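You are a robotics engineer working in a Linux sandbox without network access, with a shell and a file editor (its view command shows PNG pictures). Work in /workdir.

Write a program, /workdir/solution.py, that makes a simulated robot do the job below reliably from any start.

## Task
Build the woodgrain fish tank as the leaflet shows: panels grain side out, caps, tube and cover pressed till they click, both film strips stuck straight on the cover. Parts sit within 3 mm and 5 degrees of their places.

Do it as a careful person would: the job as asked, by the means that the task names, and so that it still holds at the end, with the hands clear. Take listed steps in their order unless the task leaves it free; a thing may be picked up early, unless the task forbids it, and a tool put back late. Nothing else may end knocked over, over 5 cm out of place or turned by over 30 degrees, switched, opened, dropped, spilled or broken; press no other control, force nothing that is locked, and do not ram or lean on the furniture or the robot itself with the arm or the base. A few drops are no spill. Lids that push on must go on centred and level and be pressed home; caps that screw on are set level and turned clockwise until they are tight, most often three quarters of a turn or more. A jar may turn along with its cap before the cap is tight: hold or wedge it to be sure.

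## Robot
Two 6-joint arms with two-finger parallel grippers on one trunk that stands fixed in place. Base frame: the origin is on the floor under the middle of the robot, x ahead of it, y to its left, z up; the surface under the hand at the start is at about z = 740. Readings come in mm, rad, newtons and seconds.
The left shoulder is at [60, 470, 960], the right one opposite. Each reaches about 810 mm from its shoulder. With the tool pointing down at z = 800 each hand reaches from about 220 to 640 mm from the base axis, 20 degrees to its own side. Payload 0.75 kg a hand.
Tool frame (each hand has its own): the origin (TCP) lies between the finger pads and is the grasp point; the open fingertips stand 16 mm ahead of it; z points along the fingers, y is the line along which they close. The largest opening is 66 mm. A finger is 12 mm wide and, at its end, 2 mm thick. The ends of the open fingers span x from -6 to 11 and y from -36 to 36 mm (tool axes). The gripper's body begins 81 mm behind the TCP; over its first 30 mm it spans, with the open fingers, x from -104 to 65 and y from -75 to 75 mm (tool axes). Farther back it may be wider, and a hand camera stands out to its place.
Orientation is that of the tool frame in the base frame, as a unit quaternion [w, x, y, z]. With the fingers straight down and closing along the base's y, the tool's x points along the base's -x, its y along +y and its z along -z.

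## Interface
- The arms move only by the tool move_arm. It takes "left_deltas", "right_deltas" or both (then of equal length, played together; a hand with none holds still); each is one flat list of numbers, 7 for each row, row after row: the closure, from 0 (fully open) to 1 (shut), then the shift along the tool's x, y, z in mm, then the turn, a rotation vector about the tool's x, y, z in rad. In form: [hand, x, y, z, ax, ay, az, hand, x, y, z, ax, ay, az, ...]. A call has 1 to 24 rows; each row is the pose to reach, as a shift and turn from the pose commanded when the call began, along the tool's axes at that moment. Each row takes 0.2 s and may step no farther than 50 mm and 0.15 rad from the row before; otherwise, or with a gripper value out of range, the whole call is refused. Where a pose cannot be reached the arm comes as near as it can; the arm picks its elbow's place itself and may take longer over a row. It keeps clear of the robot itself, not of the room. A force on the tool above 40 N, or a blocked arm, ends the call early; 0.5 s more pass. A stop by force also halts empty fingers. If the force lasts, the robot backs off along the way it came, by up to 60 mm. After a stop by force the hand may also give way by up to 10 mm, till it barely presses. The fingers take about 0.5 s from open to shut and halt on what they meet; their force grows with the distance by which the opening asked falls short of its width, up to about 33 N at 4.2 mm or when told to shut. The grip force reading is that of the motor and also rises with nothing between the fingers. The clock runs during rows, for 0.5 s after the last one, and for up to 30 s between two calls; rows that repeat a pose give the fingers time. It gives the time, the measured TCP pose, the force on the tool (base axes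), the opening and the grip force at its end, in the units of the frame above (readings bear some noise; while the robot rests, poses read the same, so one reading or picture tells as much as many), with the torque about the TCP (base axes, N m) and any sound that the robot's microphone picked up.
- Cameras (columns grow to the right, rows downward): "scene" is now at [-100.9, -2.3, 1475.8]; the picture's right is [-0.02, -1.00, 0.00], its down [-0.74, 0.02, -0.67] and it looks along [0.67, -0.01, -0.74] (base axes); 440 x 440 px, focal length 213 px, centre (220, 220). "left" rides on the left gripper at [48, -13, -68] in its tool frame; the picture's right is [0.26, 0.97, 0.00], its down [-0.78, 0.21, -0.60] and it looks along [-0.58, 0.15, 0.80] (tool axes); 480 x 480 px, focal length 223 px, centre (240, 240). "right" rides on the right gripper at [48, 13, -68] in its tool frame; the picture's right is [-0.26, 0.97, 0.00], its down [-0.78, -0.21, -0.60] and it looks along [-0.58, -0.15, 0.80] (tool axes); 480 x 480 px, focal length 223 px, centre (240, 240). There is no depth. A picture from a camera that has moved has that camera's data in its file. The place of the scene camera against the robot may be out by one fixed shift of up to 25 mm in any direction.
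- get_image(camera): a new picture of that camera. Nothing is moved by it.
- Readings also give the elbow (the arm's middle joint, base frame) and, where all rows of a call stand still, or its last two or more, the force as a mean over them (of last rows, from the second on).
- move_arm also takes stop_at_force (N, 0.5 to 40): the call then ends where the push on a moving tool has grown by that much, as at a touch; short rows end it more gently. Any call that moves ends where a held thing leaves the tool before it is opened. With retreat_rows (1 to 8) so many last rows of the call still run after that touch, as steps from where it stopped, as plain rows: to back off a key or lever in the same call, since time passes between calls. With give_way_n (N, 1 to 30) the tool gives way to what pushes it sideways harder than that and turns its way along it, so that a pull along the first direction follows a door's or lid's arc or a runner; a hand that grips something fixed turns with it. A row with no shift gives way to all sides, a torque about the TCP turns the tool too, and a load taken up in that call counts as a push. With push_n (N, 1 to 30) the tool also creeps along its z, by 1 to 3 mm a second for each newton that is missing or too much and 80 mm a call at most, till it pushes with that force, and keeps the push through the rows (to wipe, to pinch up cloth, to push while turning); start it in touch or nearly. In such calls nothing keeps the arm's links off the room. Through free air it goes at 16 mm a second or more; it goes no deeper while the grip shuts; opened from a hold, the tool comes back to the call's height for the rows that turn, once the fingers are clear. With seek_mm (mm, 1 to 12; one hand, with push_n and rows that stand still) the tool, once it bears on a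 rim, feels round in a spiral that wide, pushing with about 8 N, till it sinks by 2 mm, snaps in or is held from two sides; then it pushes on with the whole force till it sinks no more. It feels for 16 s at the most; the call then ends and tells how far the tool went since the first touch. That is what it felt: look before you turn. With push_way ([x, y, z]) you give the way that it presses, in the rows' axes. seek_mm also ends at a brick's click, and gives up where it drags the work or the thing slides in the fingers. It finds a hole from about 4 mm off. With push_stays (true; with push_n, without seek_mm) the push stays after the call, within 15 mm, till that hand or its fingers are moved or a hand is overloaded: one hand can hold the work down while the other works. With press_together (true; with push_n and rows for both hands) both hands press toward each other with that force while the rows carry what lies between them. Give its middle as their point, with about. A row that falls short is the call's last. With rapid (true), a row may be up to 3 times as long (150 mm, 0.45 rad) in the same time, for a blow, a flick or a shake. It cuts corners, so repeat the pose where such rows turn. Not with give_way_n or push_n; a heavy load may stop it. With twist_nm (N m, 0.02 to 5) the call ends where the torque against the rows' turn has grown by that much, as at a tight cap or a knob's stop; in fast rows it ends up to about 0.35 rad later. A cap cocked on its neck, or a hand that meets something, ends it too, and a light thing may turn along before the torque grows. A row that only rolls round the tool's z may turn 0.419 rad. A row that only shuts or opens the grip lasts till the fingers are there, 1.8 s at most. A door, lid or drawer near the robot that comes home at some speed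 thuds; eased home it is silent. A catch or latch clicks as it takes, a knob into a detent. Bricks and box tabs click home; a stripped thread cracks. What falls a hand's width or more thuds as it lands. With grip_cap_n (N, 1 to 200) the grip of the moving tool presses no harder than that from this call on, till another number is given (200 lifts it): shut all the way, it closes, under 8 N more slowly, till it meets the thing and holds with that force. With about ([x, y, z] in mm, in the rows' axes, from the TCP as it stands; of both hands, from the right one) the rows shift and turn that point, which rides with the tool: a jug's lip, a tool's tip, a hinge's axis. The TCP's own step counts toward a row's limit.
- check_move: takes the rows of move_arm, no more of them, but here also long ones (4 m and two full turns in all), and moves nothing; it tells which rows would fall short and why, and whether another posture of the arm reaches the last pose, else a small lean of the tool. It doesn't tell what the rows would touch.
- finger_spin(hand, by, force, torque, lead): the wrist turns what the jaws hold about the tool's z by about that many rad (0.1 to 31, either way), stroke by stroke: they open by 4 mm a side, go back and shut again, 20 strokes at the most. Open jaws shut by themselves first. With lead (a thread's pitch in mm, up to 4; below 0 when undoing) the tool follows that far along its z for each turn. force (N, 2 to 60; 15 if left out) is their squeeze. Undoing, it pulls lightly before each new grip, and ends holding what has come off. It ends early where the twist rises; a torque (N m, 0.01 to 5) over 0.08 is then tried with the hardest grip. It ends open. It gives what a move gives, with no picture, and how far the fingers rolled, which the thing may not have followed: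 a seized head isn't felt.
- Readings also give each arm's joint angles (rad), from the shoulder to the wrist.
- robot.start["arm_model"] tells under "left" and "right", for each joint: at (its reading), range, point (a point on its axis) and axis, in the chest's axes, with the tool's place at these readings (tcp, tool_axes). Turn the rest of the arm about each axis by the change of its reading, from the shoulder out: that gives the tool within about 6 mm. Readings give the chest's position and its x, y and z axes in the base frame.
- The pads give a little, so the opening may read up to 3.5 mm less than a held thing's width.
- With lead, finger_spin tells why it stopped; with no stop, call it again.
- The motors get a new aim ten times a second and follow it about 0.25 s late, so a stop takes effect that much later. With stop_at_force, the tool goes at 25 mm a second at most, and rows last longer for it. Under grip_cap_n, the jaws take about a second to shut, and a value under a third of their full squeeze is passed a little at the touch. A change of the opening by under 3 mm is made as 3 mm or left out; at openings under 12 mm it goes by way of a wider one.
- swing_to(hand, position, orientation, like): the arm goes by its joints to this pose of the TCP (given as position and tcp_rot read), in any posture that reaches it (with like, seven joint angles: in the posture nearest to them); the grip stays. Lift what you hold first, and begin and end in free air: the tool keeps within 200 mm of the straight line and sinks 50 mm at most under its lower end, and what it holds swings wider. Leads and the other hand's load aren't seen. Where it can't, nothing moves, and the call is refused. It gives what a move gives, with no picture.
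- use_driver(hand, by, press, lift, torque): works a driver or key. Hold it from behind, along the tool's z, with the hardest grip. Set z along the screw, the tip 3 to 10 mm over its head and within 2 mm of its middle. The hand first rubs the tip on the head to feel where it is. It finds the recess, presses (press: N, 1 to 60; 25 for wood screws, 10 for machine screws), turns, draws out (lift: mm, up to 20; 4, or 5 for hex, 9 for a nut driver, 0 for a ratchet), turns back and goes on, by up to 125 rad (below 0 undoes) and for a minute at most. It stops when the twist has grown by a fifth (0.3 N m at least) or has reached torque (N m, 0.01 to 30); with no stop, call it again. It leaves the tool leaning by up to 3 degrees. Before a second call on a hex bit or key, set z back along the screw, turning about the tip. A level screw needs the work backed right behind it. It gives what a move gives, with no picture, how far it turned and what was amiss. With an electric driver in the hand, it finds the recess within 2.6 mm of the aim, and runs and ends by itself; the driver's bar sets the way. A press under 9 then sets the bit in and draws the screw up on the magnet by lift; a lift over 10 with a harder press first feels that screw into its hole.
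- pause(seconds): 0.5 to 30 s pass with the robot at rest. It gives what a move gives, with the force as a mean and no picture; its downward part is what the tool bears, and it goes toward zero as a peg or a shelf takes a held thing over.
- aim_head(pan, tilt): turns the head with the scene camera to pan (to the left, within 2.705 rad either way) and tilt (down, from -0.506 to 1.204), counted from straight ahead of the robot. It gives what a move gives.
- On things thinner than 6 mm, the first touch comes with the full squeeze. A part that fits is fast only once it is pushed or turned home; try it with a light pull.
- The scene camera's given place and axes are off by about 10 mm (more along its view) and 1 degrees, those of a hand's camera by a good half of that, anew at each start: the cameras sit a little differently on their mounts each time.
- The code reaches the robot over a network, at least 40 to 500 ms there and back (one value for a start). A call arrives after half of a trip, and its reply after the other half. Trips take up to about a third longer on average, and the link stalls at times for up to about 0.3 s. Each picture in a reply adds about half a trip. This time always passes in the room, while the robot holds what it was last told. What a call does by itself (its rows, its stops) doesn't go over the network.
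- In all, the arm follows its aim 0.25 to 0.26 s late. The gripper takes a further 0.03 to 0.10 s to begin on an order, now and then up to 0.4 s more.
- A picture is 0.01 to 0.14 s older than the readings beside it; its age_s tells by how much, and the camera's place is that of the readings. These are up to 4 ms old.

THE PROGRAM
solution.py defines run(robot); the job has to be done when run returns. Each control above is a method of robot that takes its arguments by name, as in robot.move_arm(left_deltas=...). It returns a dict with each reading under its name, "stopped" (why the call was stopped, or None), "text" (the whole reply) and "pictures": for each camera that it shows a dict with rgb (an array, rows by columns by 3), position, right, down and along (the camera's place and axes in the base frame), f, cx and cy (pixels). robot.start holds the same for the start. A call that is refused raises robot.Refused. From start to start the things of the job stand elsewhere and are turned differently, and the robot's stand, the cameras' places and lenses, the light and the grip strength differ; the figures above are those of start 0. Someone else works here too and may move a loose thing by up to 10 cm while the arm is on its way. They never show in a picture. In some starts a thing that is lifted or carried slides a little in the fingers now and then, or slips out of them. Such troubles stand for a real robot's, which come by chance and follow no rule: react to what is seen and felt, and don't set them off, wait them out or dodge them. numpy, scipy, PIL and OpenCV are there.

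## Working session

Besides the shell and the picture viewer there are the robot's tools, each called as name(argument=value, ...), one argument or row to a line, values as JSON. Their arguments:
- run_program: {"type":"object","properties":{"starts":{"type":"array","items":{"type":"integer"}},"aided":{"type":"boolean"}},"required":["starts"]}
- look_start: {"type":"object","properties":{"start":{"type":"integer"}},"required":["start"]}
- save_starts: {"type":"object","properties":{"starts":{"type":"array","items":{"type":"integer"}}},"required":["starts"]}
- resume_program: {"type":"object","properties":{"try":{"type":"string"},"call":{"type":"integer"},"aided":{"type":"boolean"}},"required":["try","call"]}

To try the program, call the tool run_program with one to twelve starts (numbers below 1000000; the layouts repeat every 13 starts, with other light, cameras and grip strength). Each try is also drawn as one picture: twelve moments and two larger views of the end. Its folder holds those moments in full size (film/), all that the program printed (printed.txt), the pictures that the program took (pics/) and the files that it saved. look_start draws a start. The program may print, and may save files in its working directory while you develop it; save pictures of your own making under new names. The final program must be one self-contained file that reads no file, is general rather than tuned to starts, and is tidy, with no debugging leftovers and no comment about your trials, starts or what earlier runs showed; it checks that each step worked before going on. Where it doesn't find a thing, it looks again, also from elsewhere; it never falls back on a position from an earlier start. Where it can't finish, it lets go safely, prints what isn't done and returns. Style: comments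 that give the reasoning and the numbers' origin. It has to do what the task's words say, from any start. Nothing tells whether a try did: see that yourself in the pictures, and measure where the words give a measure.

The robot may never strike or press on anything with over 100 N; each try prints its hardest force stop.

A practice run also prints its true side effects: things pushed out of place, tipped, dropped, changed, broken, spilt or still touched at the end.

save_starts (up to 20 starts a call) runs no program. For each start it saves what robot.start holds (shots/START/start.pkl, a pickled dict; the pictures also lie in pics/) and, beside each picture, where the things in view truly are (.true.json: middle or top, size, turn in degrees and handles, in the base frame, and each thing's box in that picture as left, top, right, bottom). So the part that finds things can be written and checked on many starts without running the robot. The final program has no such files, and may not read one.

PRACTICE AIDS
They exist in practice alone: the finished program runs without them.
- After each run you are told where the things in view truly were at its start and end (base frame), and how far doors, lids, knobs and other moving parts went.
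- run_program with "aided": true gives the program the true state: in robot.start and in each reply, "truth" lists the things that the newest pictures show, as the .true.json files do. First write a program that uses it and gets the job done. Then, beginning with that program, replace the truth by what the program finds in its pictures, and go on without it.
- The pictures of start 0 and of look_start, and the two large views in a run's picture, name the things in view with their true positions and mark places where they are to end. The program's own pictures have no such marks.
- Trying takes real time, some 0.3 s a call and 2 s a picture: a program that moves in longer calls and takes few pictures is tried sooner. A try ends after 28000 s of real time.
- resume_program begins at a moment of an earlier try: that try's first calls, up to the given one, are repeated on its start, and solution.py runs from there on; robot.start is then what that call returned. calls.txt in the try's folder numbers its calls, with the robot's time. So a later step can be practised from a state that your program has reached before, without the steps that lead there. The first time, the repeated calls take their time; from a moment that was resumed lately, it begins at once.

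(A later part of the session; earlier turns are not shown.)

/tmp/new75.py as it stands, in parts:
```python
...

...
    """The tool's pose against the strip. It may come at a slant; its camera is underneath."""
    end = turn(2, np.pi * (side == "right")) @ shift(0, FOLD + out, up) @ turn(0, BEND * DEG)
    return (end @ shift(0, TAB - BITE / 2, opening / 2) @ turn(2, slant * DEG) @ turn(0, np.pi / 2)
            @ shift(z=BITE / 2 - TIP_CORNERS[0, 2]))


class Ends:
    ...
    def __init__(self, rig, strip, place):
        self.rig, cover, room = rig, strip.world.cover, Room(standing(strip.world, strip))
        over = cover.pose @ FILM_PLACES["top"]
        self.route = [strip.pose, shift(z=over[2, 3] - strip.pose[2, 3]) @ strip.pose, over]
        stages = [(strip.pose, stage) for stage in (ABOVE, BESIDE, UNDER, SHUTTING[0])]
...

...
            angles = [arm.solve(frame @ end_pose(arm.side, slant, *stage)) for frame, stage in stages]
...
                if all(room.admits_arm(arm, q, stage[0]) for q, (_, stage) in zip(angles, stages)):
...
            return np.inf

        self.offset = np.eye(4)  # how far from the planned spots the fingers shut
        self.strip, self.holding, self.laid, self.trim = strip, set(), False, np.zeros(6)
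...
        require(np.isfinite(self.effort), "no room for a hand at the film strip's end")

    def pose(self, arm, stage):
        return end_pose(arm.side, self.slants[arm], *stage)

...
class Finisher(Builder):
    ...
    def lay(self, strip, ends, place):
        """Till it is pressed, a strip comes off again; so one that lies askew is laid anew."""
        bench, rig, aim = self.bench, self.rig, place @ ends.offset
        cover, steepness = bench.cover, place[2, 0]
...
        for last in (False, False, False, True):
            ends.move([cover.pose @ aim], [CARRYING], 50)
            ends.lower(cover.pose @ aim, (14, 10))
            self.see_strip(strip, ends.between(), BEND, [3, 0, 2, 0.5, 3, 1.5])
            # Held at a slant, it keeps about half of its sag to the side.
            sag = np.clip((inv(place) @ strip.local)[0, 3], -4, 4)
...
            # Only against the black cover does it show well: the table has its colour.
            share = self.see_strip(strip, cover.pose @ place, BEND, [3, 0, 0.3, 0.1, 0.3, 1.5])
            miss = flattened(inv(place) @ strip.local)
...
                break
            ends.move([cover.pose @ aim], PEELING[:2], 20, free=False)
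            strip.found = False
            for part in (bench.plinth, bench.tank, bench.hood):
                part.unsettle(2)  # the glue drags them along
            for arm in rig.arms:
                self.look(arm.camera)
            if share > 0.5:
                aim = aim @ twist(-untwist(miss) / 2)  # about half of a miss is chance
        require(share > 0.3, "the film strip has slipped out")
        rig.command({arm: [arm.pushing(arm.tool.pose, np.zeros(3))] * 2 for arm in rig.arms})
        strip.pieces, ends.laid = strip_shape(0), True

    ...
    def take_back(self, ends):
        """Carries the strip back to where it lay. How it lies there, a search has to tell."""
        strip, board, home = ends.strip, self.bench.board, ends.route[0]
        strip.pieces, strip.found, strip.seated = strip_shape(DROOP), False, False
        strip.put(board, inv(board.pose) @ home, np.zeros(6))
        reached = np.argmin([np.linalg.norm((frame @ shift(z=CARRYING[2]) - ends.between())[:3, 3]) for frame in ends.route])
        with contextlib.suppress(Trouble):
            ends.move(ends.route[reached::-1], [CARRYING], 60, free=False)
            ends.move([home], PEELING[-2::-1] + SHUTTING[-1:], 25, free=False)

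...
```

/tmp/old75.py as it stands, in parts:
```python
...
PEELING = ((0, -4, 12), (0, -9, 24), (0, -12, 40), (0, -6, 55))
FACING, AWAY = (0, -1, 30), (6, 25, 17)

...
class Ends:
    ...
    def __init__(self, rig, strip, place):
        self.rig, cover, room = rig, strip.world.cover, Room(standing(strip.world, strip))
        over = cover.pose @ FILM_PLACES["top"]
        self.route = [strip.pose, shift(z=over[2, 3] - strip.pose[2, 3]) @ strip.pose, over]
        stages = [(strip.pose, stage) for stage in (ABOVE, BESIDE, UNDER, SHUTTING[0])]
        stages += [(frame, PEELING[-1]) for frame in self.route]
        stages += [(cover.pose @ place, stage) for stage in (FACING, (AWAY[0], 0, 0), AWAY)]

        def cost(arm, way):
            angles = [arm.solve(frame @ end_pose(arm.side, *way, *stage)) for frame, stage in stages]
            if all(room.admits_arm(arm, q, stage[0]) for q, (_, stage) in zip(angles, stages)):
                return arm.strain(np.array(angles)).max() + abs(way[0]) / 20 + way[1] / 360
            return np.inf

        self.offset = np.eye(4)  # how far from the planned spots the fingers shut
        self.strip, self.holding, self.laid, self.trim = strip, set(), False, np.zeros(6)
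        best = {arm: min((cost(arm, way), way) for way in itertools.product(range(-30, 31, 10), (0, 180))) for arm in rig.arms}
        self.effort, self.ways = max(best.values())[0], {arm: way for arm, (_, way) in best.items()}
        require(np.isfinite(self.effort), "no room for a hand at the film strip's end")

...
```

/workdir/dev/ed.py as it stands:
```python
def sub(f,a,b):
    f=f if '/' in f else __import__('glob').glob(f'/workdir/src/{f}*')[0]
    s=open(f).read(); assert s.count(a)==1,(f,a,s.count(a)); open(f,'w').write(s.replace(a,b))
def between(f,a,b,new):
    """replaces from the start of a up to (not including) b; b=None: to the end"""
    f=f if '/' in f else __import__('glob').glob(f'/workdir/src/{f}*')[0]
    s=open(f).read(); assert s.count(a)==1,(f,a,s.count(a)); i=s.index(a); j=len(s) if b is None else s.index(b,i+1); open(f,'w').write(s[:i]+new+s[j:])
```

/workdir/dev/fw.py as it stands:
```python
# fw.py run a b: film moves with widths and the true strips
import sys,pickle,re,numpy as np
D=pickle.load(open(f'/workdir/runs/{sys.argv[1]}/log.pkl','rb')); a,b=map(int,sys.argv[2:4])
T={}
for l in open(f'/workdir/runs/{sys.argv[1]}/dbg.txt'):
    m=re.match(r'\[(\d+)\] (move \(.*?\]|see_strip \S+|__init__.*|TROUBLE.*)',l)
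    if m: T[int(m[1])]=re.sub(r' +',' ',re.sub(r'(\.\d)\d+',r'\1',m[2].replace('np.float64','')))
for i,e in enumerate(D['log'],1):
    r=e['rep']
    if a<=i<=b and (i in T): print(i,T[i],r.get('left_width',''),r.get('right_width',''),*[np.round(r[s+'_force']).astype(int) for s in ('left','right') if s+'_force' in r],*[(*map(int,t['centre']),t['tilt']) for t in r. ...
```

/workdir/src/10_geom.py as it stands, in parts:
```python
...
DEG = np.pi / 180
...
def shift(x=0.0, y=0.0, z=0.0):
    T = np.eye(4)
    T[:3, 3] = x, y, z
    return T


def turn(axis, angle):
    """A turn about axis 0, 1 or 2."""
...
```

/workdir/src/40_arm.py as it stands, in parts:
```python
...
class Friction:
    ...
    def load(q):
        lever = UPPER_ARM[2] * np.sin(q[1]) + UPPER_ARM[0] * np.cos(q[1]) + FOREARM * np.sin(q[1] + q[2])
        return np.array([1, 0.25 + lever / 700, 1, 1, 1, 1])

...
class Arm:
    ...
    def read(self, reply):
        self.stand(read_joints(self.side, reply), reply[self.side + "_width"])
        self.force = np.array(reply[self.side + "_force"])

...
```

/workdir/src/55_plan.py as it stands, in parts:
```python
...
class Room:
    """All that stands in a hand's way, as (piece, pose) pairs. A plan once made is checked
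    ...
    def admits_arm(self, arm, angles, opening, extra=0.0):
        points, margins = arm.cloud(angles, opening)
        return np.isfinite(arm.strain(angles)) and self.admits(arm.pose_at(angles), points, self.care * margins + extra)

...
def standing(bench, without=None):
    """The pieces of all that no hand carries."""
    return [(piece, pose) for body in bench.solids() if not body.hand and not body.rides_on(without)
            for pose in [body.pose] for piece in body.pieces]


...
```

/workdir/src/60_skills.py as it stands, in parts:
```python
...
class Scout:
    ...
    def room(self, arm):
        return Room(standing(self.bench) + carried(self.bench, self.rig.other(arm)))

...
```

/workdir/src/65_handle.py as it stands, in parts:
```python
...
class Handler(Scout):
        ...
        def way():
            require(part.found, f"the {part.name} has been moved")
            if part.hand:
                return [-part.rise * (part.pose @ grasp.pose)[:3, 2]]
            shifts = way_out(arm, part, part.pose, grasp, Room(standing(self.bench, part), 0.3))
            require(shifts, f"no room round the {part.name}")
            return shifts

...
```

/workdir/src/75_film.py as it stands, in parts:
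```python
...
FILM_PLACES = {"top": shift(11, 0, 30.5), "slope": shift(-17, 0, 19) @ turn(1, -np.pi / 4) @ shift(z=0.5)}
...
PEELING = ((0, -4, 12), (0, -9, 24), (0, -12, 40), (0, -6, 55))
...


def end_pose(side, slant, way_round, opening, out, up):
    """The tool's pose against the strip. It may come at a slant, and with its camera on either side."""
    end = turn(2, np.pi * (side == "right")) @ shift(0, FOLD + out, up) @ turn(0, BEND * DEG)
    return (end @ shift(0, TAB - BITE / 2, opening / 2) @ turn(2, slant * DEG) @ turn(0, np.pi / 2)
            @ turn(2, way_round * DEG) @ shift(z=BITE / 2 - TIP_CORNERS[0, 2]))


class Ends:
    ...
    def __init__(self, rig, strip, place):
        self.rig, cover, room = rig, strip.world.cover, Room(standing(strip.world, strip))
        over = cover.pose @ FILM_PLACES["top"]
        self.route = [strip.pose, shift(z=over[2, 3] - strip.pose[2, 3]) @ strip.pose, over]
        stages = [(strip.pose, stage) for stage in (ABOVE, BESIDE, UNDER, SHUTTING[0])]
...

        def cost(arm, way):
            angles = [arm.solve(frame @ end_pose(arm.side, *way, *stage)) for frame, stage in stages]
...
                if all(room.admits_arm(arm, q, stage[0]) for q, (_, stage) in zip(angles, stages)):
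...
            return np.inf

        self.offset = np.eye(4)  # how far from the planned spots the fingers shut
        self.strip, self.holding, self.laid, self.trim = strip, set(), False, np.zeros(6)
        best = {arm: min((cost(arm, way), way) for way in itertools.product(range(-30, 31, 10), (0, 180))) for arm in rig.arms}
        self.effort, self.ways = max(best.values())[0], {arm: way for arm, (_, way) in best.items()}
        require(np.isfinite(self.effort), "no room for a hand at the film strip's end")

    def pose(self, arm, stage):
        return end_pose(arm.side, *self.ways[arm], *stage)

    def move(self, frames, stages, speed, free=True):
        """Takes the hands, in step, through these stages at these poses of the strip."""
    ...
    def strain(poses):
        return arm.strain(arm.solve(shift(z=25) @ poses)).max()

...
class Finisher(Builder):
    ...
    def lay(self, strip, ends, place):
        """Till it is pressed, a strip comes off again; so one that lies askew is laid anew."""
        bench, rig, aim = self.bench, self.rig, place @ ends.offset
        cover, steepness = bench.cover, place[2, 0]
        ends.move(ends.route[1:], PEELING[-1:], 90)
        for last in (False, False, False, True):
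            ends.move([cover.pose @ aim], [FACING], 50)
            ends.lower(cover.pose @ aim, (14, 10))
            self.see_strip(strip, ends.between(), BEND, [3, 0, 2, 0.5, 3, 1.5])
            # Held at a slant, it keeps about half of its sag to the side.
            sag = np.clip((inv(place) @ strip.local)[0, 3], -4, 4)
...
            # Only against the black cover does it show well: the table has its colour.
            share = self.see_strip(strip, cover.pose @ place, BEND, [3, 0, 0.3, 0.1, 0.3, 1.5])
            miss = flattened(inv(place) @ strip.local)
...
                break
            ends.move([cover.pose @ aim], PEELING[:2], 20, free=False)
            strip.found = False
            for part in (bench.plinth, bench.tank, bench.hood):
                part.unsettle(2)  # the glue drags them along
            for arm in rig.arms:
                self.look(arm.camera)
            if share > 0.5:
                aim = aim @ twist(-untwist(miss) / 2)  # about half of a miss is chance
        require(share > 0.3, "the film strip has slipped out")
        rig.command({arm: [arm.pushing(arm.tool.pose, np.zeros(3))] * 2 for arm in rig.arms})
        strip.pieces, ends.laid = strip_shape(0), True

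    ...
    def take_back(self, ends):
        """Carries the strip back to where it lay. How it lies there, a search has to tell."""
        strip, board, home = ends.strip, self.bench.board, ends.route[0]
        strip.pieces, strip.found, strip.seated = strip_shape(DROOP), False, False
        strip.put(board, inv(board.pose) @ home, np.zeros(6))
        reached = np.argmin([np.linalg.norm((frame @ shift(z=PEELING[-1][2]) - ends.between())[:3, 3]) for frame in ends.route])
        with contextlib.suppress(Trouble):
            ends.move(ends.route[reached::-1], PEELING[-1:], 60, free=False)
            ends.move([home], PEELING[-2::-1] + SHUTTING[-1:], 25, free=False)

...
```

```bash
cd /workdir && cat > /tmp/e.py <<'E'
exec(open('/workdir/dev/ed.py').read())
sub('75','''FACING, AWAY = (0, -1, 30), (6, 25, 17)''','''# Carried, it sags by 12 mm. Much higher over the cover, the left wrist would come to its limit.
CARRYING, AWAY = (0, -2, 28), (6, 25, 17)''')
sub('75','''        self.rig, cover, room = rig, strip.world.cover, Room(standing(strip.world, strip))
        over = cover.pose @ FILM_PLACES["top"]
        self.route = [strip.pose, shift(z=over[2, 3] - strip.pose[2, 3]) @ strip.pose, over]
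''','''        self.rig, cover, room = rig, strip.world.cover, Room(standing(strip.world, strip))
        over = cover.pose @ FILM_PLACES["top"]
        self.route = [strip.pose, shift(z=over[2, 3] - strip.pose[2, 3]) @ strip.pose, over]
''')
sub('75','''        stages += [(frame, PEELING[-1]) for frame in self.route]
        stages += [(cover.pose @ place, stage) for stage in (FACING, (AWAY[0], 0, 0), AWAY)]
''','''        stages += [(frame, CARRYING) for frame in self.route]
        stages += [(cover.pose @ place, stage) for stage in (CARRYING, (AWAY[0], 0, 0), AWAY)]
''')
sub('75','''            if all(room.admits_arm(arm, q, stage[0]) for q, (_, stage) in zip(angles, stages)):
                return arm.strain(np.array(angles)).max() + abs(way[0]) / 20 + way[1] / 360
            return np.inf
''','''            strain = arm.strain(np.array(angles)).max()
            # Between the plinth, the board and the rack, the hands may have to do with less room than elsewhere.
            for room.care in (1, 0.6, 0.25) if np.isfinite(strain) else ():
                if all(room.admits_arm(arm, q, stage[0]) for q, (_, stage) in zip(angles, stages)):
                    return strain / 2 + abs(slant) / 20 + 5 * (1 - room.care) ** 2
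            return np.inf
''')
s=open('/workdir/src/75_film.py').read()
s=s.replace('def cost(arm, way):','def cost(arm, slant):').replace('end_pose(arm.side, *way, *stage)','end_pose(arm.side, slant, *stage)')
s=s.replace('def end_pose(side, slant, way_round, opening, out, up):','def end_pose(side, slant, opening, out, up):').replace(' It may come at a slant, and with its camera on either side."""',' It may come at a slant; its camera is underneath."""')
s=s.replace('''turn(0, np.pi / 2)
            @ turn(2, way_round * DEG) @ shift''','''turn(0, np.pi / 2)
            @ shift''')
s=s.replace('best = {arm: min((cost(arm, way), way) for way in itertools.product(range(-30, 31, 10), (0, 180))) for arm in rig.arms}','best = {arm: min((cost(arm, slant), slant) for slant in range(-20, 21, 5)) for arm in rig.arms}')
s=s.replace('self.effort, self.ways = max(best.values())[0], {arm: way for arm, (_, way) in best.items()}','self.effort, self.slants = max(best.values())[0], {arm: slant for arm, (_, slant) in best.items()}')
s=s.replace('end_pose(arm.side, *self.ways[arm], *stage)','end_pose(arm.side, self.slants[arm], *stage)')
s=s.replace('ends.move(ends.route[1:], PEELING[-1:], 90)','ends.move(ends.route[1:], [CARRYING], 90)').replace('[FACING]','[CARRYING]')
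s=s.replace('shift(z=PEELING[-1][2]) - ends','shift(z=CARRYING[2]) - ends').replace('ends.move(ends.route[reached::-1], PEELING[-1:], 60','ends.move(ends.route[reached::-1], [CARRYING], 60')
open('/tmp/new75.py','w').write(s)
E
cp src/75_film.py /tmp/old75.py; python3 /tmp/e.py; grep -h "__init__" runs/03[234]*/dbg.txt | cut -d' ' -f3- | sed 's/ [0-9]*s$//' | sort | uniq -c | sort -rn | head; python3 - <<'E'
import pickle
s=pickle.load(open('/workdir/shots/0/start.pkl','rb')); print([j['range'] for j in s['arm_model']['left']['joints']] if 'joints' in s['arm_model']['left'] else s['arm_model']['left'].keys())
E
sed -n 15,28p src/75_film.py; python3 dev/fw.py 034_start69 505 545 | cut -c1-200
```

```text
     61 [(0, 180), (-10, 0)] 
     47 [(0, 180), (0, 0)] 
     38 [(0, 0), (-10, 0)] 
      9 [(0, 0), (0, 0)] 
      4 [(10, 180), (0, 0)] 
      2 [(10, 180), (-10, 0)] 
dict_keys(['at', 'range', 'point', 'axis', 'slides', 'tcp', 'tool_axes'])
SHUTTING = ((22, 0, -2), (14, 0, -1), (6, 0, -1), (0, 0, 1))
# The hands come together as they rise, so that the strip peels off from both ends instead of being stretched.
PEELING = ((0, -4, 12), (0, -9, 24), (0, -12, 40), (0, -6, 55))
# Carried, it sags by 12 mm. Much higher over the cover, the left wrist would come to its limit.
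CARRYING, AWAY = (0, -2, 28), (6, 25, 17)


def end_pose(side, slant, way_round, opening, out, up):
    """The tool's pose against the strip. It may come at a slant, and with its camera on either side."""
    end = turn(2, np.pi * (side == "right")) @ shift(0, FOLD + out, up) @ turn(0, BEND * DEG)
    return (end @ shift(0, TAB - BITE / 2, opening / 2) @ turn(2, slant * DEG) @ turn(0, np.pi / 2)
            @ turn(2, way_round * DEG) @ shift(z=BITE / 2 - TIP_CORNERS[0, 2]))


505 see_strip 0.7   (521, 81, 927, 1) (365, 99, 772, 0)
506 move (0, (0.0), 7) [-1.9 -0.8 6.6 0.5 0.3 0.3] 0.0 0.0 [ 1 -2 -1] [4 4 1] (522, 81, 924, 0) (365, 99, 772, 0)
507 move (0, (0.1), 4.5) [-2. -0.6 3.4 -0.2 0.3 0.7] 0.0 0.0 [-2 -2  0] [5 4 0] (522, 82, 921, 1) (365, 99, 772, 0)
508 move (0, (0.0), 2.5) [-1.6 0. 2.2 0.2 0.2 0.6] 0.0 0.0 [-4 -1 -1] [2 3 0] (522, 82, 920, 0) (365, 99, 772, 0)
509 move (0, (-0.0), -1) [-1. 0. 1.1 0.4 0.2 0.5] 0.0 0.0 [-5  0 -1] [0 0 0] (522, 82, 918, 0) (365, 99, 772, 0)
511 see_strip 0.7   (522, 82, 919, 0) (365, 99, 772, 0)
512 move (0, -9, 24) [ 0.1 0.3 19.7 -0.1 0.3 0.3] 0.0 0.0 [ 0  1 -2] [4 2 0] (522, 82, 929, 1) (365, 99, 772, 0)
515 move (0, -1, 30) [-3.3 -0.7 25.8 0.6 0.4 -0.5] 0.0 0.0 [ 3 -4  0] [-3  1 -2] (517, 79, 938, 2) (365, 99, 772, 0)
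516 move (0, (-1.8), 14) [-1.2 0.3 11.7 0.5 0. -0.4] 0.0 0.0 [ 0 -2  0] [0 1 0] (520, 80, 931, 1) (365, 99, 772, 0)
517 move (0, (0.1), 10) [-1.4 0.7 10.2 0.1 -0.2 -0.3] 0.0 0.0 [-3 -2 -1] [-2  1 -2] (520, 80, 930, 1) (365, 99, 772, 0)
519 see_strip 0.7   (520, 80, 930, 1) (365, 99, 772, 0)
520 move (0, (0.2), 7) [-1.5 0.3 5. 1.9 0.2 -0.3] 0.0 0.0 [ 1 -2 -1] [-1  2 -1] (519, 80, 924, 2) (365, 99, 772, 0)
521 move (0, (0.2), 4.5) [ 0.2 1.2 5.4 -0.8 -0.3 -0.4] 0.0 0.0 [ 2 -2 -1] [6 4 1] (521, 81, 926, 2) (365, 99, 772, 0)
522 move (0, (0.2), 2.5) [-0.6 -0.3 5.8 0.2 -0.4 -0.6] 0.0 0.0 [-1 -1 -1] [-2  1 -2] (519, 79, 925, 1) (365, 99, 772, 0)
523 move (0, (0.5), -1) [-0.9 -0.2 2.6 -0. -0.1 -0.5] 0.0 0.0 [ 0 -3  1] [ 0  2 -1] (519, 80, 920, 0) (365, 99, 772, 0)
525 see_strip 0.7   (519, 80, 920, 0) (365, 99, 772, 0)
```

```bash
cd /workdir && wc src/*.py && cat src/75_film.py
```

```text
   150    728   5042 src/10_geom.py
    75    464   3531 src/20_shapes.py
   140    897   6043 src/25_parts.py
   375   2183  17696 src/30_vision.py
   228   1428  11590 src/40_arm.py
   170   1385   9715 src/45_bench.py
   176   1137   9330 src/50_find.py
   233   1566  12314 src/55_plan.py
   179    935   8719 src/60_skills.py
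   163    893   8562 src/65_handle.py
   310   1916  16241 src/70_build.py
   258   1777  14030 src/75_film.py
    43    194   1881 src/80_job.py
  2500  15503 124694 total
# ----------------------------------------------------------------------------
# The film strips. They are limp, so each hand pinches one overhanging end by
# its faces and the two carry a strip between them.
# ----------------------------------------------------------------------------

BEND = 34.0  # degrees: the flattest that a hand can point with its palm clear of the board
BITE = 11.0  # how much of an end the pads take

# The strips' places on the cover: the middles of its flat top and of its slope.
FILM_PLACES = {"top": shift(11, 0, 30.5), "slope": shift(-17, 0, 19) @ turn(1, -np.pi / 4) @ shift(z=0.5)}

# Stages of a hand: its opening, and how far its lower finger is outward and upward of where it holds the end.
ABOVE, BESIDE, UNDER = (22, 22, 30), (22, 22, -17), (22, -0.5, -20)
# Fingers shut on the flat strip would drive it lengthwise, so the lower one first raises the end to their slant.
SHUTTING = ((22, 0, -2), (14, 0, -1), (6, 0, -1), (0, 0, 1))
# The hands come together as they rise, so that the strip peels off from both ends instead of being stretched.
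PEELING = ((0, -4, 12), (0, -9, 24), (0, -12, 40), (0, -6, 55))
# Carried, it sags by 12 mm. Much higher over the cover, the left wrist would come to its limit.
CARRYING, AWAY = (0, -2, 28), (6, 25, 17)


def end_pose(side, slant, way_round, opening, out, up):
    """The tool's pose against the strip. It may come at a slant, and with its camera on either side."""
    end = turn(2, np.pi * (side == "right")) @ shift(0, FOLD + out, up) @ turn(0, BEND * DEG)
    return (end @ shift(0, TAB - BITE / 2, opening / 2) @ turn(2, slant * DEG) @ turn(0, np.pi / 2)
            @ turn(2, way_round * DEG) @ shift(z=BITE / 2 - TIP_CORNERS[0, 2]))


class Ends:
    """Both hands at the ends of one strip."""

    def __init__(self, rig, strip, place):
        self.rig, cover, room = rig, strip.world.cover, Room(standing(strip.world, strip))
        over = cover.pose @ FILM_PLACES["top"]
        self.route = [strip.pose, shift(z=over[2, 3] - strip.pose[2, 3]) @ strip.pose, over]
        stages = [(strip.pose, stage) for stage in (ABOVE, BESIDE, UNDER, SHUTTING[0])]
        stages += [(frame, CARRYING) for frame in self.route]
        stages += [(cover.pose @ place, stage) for stage in (CARRYING, (AWAY[0], 0, 0), AWAY)]

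        def cost(arm, way):
            angles = [arm.solve(frame @ end_pose(arm.side, *way, *stage)) for frame, stage in stages]
            strain = arm.strain(np.array(angles)).max()
            # Between the plinth, the board and the rack, the hands may have to do with less room than elsewhere.
            for room.care in (1, 0.6, 0.25) if np.isfinite(strain) else ():
                if all(room.admits_arm(arm, q, stage[0]) for q, (_, stage) in zip(angles, stages)):
                    return strain / 2 + abs(slant) / 20 + 5 * (1 - room.care) ** 2
            return np.inf

        self.offset = np.eye(4)  # how far from the planned spots the fingers shut
        self.strip, self.holding, self.laid, self.trim = strip, set(), False, np.zeros(6)
        best = {arm: min((cost(arm, way), way) for way in itertools.product(range(-30, 31, 10), (0, 180))) for arm in rig.arms}
        self.effort, self.ways = max(best.values())[0], {arm: way for arm, (_, way) in best.items()}
        require(np.isfinite(self.effort), "no room for a hand at the film strip's end")

    def pose(self, arm, stage):
        return end_pose(arm.side, *self.ways[arm], *stage)

    def move(self, frames, stages, speed, free=True):
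        """Takes the hands, in step, through these stages at these poses of the strip."""
        paths = {}
        for arm in self.rig.arms:
            arm.opening = stages[-1][0]
            paths[arm] = arm.line(*(frame @ self.pose(arm, stage) for frame in frames for stage in stages), steps=8)
            require(np.isfinite(arm.strain(np.array(paths[arm]))).all(), "out of reach")
        require(self.rig.follow(paths, speed, free), "stopped on the way")

    def settle(self, frame, stage):
        """Moves to a stage in free air, and again while the readings show a hand to be over 2 mm off."""
        for _ in range(3):
            self.move([frame], [stage], 40)
            if all(np.linalg.norm(apply(arm.tool.pose, TIP) - apply(frame @ self.pose(arm, stage), TIP)) < 2 for arm in self.rig.arms):
                break

    def halves(self):
        """Where the strip would be by each hand, if that holds it as planned."""
        return [arm.tool.pose @ inv(self.pose(arm, (0, 0, 0))) for arm in self.rig.arms]

    def between(self):
        """The pose of the strip when it is taut between the hands."""
        halves = self.halves()
        left, right = apply(halves[0], FOLD * EY), apply(halves[1], -FOLD * EY)
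        along = unit(left - right)
        across = unit(np.cross(along, sum(halves)[:3, 2]))
        pose = shift(*(left + right) / 2)
        pose[:3, :3] = np.column_stack([across, along, np.cross(across, along)])
        return pose

    def lower(self, frame, heights):
        """Brings the strip down taut, as slack would stick as a hump. Each hand aims 1.8 mm farther out
        than it is, for a pull of about 2 N. That also bends the arms aside, which each step trims out."""
        for height in heights:
            left, right = self.halves()
            out = (left - right)[:3, 3] @ frame[:3, 1] / 2 + 1.8
            require(out < 4.5, "the film strip has slipped out")  # held at both ends, it stops the hands sooner
            self.move([frame @ twist(self.trim)], [(0, out, height)], 20, free=False)
            if height > 0:
                self.trim -= 0.6 * untwist(inv(frame @ shift(z=height)) @ self.between())


def touches(strip, arm, room):
    """Poses in which the shut fingertips touch the arm's half of the strip, every 22 mm."""
    spots = apply(strip.pose, np.outer(np.arange(0.5, 4) * TAB * SIDE[arm.side], EY) + 0.5 * EZ)

    def poses_with(attitude):
        corners = apply(attitude, np.vstack([TIP_CORNERS + side * EY for side in (-2, 2)]))
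        depths = -corners @ strip.pose[:3, 2]
        return np.array([shift(*spot - corners[depths > depths.max() - 1].mean(0)) @ attitude for spot in spots])

    def strain(poses):
        return arm.strain(arm.solve(shift(z=25) @ poses)).max()

    # Straight down, the hands don't reach so high; they lean toward their shoulders.
    axis = unit(np.cross(EZ, shoulder(arm.side) - spots[0]))
    attitudes = [twist([0, 0, 0, *lean * DEG * axis]) @ pose for lean in (25, 40) for pose in turned(turn(1, np.pi), 0, 360, 45)]
    for poses in sorted(map(poses_with, attitudes), key=strain):
        if all(room.admits_arm(arm, q, 0) for z in (25, 3) for q in arm.solve(shift(z=z) @ poses)):
            return poses
    raise Trouble("no way to press the film strip down")


class Finisher(Builder):
    ends = None  # the hands' hold on the strip in work

    def efforts_ahead(self):
        yield from super().efforts_ahead()
        yield from (Ends(self.rig, strip, place).effort for strip, place in zip(self.bench.strips, FILM_PLACES.values()))

    def peel(self, strip, ends):
        arms = self.rig.arms
        self.rig.grip({arm: ABOVE[0] for arm in arms})
        for arm in arms:
            self.travel(arm, arm.solve(strip.pose @ ends.pose(arm, ABOVE)))
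        for stage in (BESIDE, UNDER):
            for arm in arms:
                self.look(arm.camera)
            require(strip.found, "the film strip has been moved")
            ends.settle(strip.pose, stage)
        strip.found, ends.holding = False, set(arms)
        for stage in SHUTTING:
            ends.move([strip.pose], [stage], 25)
        ends.offset = flattened(inv(strip.pose) @ ends.between())
        for stage in PEELING:
            ends.move([strip.pose], [stage], 25, free=False)
        for other in self.bench.strips:
            other.doubt([0 if other.seated else 3] * 2 + [0] * 4)
        # A tug tells whether both hands have it, while it can still be put back.
        ends.move([strip.pose], [(0, -1, 55)], 25, free=False)
        ends.lower(strip.pose, [55] * 4)
        ends.move([strip.pose], PEELING[-1:], 25, free=False)
        ends.trim[:] = 0

    def see_strip(self, strip, pose, bend, sigmas):
        """Fits the strip from about that pose in both hands' cameras. Gives the share of its edges that they show."""
        cover = self.bench.cover
        strip.pieces, strip.found, strip.seated = strip_shape(bend), True, True
        strip.put(cover, inv(cover.pose) @ pose, sigmas)
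        return tally(self.look(arm.camera).supports[strip] for arm in self.rig.arms)[0]

    def lay(self, strip, ends, place):
        """Till it is pressed, a strip comes off again; so one that lies askew is laid anew."""
        bench, rig, aim = self.bench, self.rig, place @ ends.offset
        cover, steepness = bench.cover, place[2, 0]
        ends.move(ends.route[1:], PEELING[-1:], 90)
        for last in (False, False, False, True):
            ends.move([cover.pose @ aim], [FACING], 50)
            ends.lower(cover.pose @ aim, (14, 10))
            self.see_strip(strip, ends.between(), BEND, [3, 0, 2, 0.5, 3, 1.5])
            # Held at a slant, it keeps about half of its sag to the side.
            sag = np.clip((inv(place) @ strip.local)[0, 3], -4, 4)
            ends.lower(cover.pose @ aim @ shift(steepness * (0.4 - 0.75 * sag)), (7, 4.5, 2.5, -1))
            # Only against the black cover does it show well: the table has its colour.
            share = self.see_strip(strip, cover.pose @ place, BEND, [3, 0, 0.3, 0.1, 0.3, 1.5])
            miss = flattened(inv(place) @ strip.local)
            if last or (share > 0.5 and abs(miss[0, 3]) < min(2.2, 3.5 - FOLD * abs(yaw_of(miss)))):
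                break
            ends.move([cover.pose @ aim], PEELING[:2], 20, free=False)
            strip.found = False
            for part in (bench.plinth, bench.tank, bench.hood):
                part.unsettle(2)  # the glue drags them along
            for arm in rig.arms:
                self.look(arm.camera)
            if share > 0.5:
                aim = aim @ twist(-untwist(miss) / 2)  # about half of a miss is chance
        require(share > 0.3, "the film strip has slipped out")
        rig.command({arm: [arm.pushing(arm.tool.pose, np.zeros(3))] * 2 for arm in rig.arms})
        strip.pieces, ends.laid = strip_shape(0), True

    def release(self, ends, arm):
        """Opens a little and draws the lower finger out from under the strip's end."""
        self.rig.grip({arm: AWAY[0]})
        away = arm.tool.pose @ inv(ends.pose(arm, (0, 0, 0))) @ ends.pose(arm, AWAY)
        self.rig.follow({arm: arm.line(away)}, 20, free=False)
        ends.holding.remove(arm)

    def take_back(self, ends):
        """Carries the strip back to where it lay. How it lies there, a search has to tell."""
        strip, board, home = ends.strip, self.bench.board, ends.route[0]
        strip.pieces, strip.found, strip.seated = strip_shape(DROOP), False, False
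        strip.put(board, inv(board.pose) @ home, np.zeros(6))
        reached = np.argmin([np.linalg.norm((frame @ shift(z=PEELING[-1][2]) - ends.between())[:3, 3]) for frame in ends.route])
        with contextlib.suppress(Trouble):
            ends.move(ends.route[reached::-1], PEELING[-1:], 60, free=False)
            ends.move([home], PEELING[-2::-1] + SHUTTING[-1:], 25, free=False)

    def recover(self):
        """Hands that are left pinching a strip first let go of it, or they would tear it away."""
        ends = self.ends
        if ends and ends.holding:
            if not ends.laid:
                self.take_back(ends)
            for arm in list(ends.holding):
                self.release(ends, arm)
        super().recover()

    def dab(self, strip, arm):
        """Presses the arm's half of the strip down with the shut fingertips, from the middle outward.

        On the slope the push leans only half as far as the face does, so that the tank doesn't tip."""
        way, poses = -unit(strip.pose[:3, 2] + EZ), touches(strip, arm, self.room(arm))
        self.rig.grip({arm: 0.0})
        self.travel(arm, arm.solve(shift(z=25) @ poses[0]))
        for last, pose in zip([poses[0], *poses], poses):
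            self.rig.follow({arm: arm.line(shift(*-7 * way) @ last, shift(*-7 * way) @ pose, pose)}, 35, free=False)
            self.rig.command({arm: [arm.pushing(pose, force * way) for force in (4, 8, 8, 8)]})
        self.withdraw(arm, [-25 * way])

    def lay_film(self, place):
        """Takes the next step toward a strip laid at that place on the cover. Tells whether it is."""
        bench = self.bench
        self.take_stock(bench.plinth, *bench.strips)
        for arm in self.rig.arms:
            self.make_way_for(arm)
        strip = next((strip for strip in bench.strips if strip.found and not strip.seated), None)
        require(strip and bench.cover.found, "a part isn't in sight")
        try:
            self.ends = Ends(self.rig, strip, place)
        except Trouble:
            self.shift_plinth(self.best_station(lambda: [Ends(self.rig, strip, place).effort]))
            return False
        self.peel(strip, self.ends)
        self.lay(strip, self.ends, place)
        return True

    def press_film(self, place):
        """The glue clings to a finger that is drawn out, and would drag the strip along. So one hand
        holds on while the other lets go and presses its half down."""
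        ends, strip, arms = self.ends, self.ends.strip, self.rig.arms
        for arm in arms:
            if arm in ends.holding:
                self.release(ends, arm)
            if not ends.holding:
                self.make_way_for(arm)
            self.dab(strip, arm)
        self.rig.grip({arm: OPEN for arm in arms})
        self.bench.plinth.unsettle(1)
        share = self.see_strip(strip, self.bench.cover.pose @ place, 0, [2, 2, 0.2, 0.1, 0.3, 1])
        require(share > 0.4, "the film strip doesn't lie flat")
        return True
```

```bash
cd /workdir && cat dev/ed.py dev/mk.sh exp/full.py dev/ew.py dev/t_dry.py
```

```text
def sub(f,a,b):
    f=f if '/' in f else __import__('glob').glob(f'/workdir/src/{f}*')[0]
    s=open(f).read(); assert s.count(a)==1,(f,a,s.count(a)); open(f,'w').write(s.replace(a,b))
def between(f,a,b,new):
    """replaces from the start of a up to (not including) b; b=None: to the end"""
    f=f if '/' in f else __import__('glob').glob(f'/workdir/src/{f}*')[0]
    s=open(f).read(); assert s.count(a)==1,(f,a,s.count(a)); i=s.index(a); j=len(s) if b is None else s.index(b,i+1); open(f,'w').write(s[:i]+new+s[j:])
#!/bin/bash
# mk.sh [experiment file]: development build; mk.sh final: the finished program
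cd /workdir
if [ "$1" = final ]; then cat src/*.py > solution.py; else cat src/*.py dev/log.py "$@" > solution.py; echo 'run=spied(run)' >> solution.py; fi
python3 -c "compile(open('solution.py').read(),'solution.py','exec')" && wc -l solution.py
# the whole job, with a checkpoint before each step; after a resume it skips the steps done
_W,_persist=Worker,Worker.persist
def persist(s,step,*a):
    s.count=getattr(s,'count',-1)+1
    if not s.more.get('count',0)<=s.count<=globals().get('LAST',99): return
    if s.count: checkpoint(s,count=s.count)
    dbg('=====',s.count,step.__name__,a[0][0].name if a and isinstance(a[0],list) else '',f'clock {LOG[-1]["rep"].get("clock") if LOG else 0}')
    _persist(s,step,*a)
Worker.persist=persist
def Worker(robot): return builder(robot,_W)
# ew.py run call strip place: why the film's ends can't be taken
import sys
_a=sys.argv[1:]
exec(open('/workdir/dev/w.py').read())
for arg in _a:
    run,i,pl=arg.split(':'); h=worker(run,int(i)); b=h.bench; place=FILM_PLACES[pl]
    strip=next(s for s in b.strips if s.found and not s.seated); room=Room(standing(b,strip)); cover=b.cover
    print(arg,'strip',s6(inv(b.board.pose)@strip.pose),'cover',s6(inv(b.board.pose)@cover.pose))
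    over=cover.pose@FILM_PLACES['top']; route=[strip.pose,shift(z=over[2,3]-strip.pose[2,3])@strip.pose,over]
    stages=[(strip.pose,s) for s in (ABOVE,BESIDE,UNDER,SHUTTING[0])]+[(f,PEELING[-1]) for f in route]+[(cover.pose@place,s) for s in (FACING,(AWAY[0],0,0),AWAY)]
    for arm in h.rig.arms:
        res=[]
        for way in itertools.product(range(-30,31,10),(0,180)):
            bad=[(k,q,st) for k,(f,st) in enumerate(stages) for q in [arm.solve(f@end_pose(arm.side,*way,*st))] if not room.admits_arm(arm,q,st[0])]
            res.append((way,bad))
        if any(not bad for _,bad in res): print('  ',arm.side,'ok',[w for w,bad in res if not bad]); continue
        for way,bad in res:
            if way[1]==0 and abs(way[0])<=20: print('  ',arm.side,way,[(k,'limit '+str(q.round(2).tolist()) if not np.isfinite(arm.strain(q)) else [w for w in why(h,arm,q,st[0]+1e-6) if w[1]!='film strip' or w[0]<0][0]) for k,q,st in bad[:3]])
exec(open('/workdir/dev/dry.py').read())
if len(sys.argv)<3: Handler.watch=lambda s,a,*x: None
def at_(h):
    P=inv(h.bench.board.pose)@h.bench.plinth.pose; return f'({P[0,3]:.0f},{P[1,3]:.0f},{yaw_of(P)/DEG:.0f})'
def prep(h):
    t=time.time(); n=len(EV); h.persist(h.prepare); EV[n:]=[e for e in EV[n:] if e[0]!='!']; sv=h.bench.save()
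    try: es=''.join('.' if not np.isfinite(e) else str(int(e)) for e in h.efforts_ahead())
    except Trouble: es='film!'
    h.bench.restore(sv); EV.append(f'{at_(h)}[{es},{time.time()-t:.0f}s]')
for s in map(int,sys.argv[1].split(',')):
    h=dry(s); b=h.bench; t=time.time()
    try:
        prep(h)
        for name,parts,seat in steps(b):
            if b.tank in parts: prep(h)
            h.persist(h.advance,parts,seat)
        for pl in FILM_PLACES.values(): h.persist(h.lay_film,pl); h.persist(h.press_film,pl)
        EV.append('OK')
    except Trouble: pass
    print(s,*[k for k,_ in itertools.groupby(EV)],f'{time.time()-t:.0f}s',flush=True)
```

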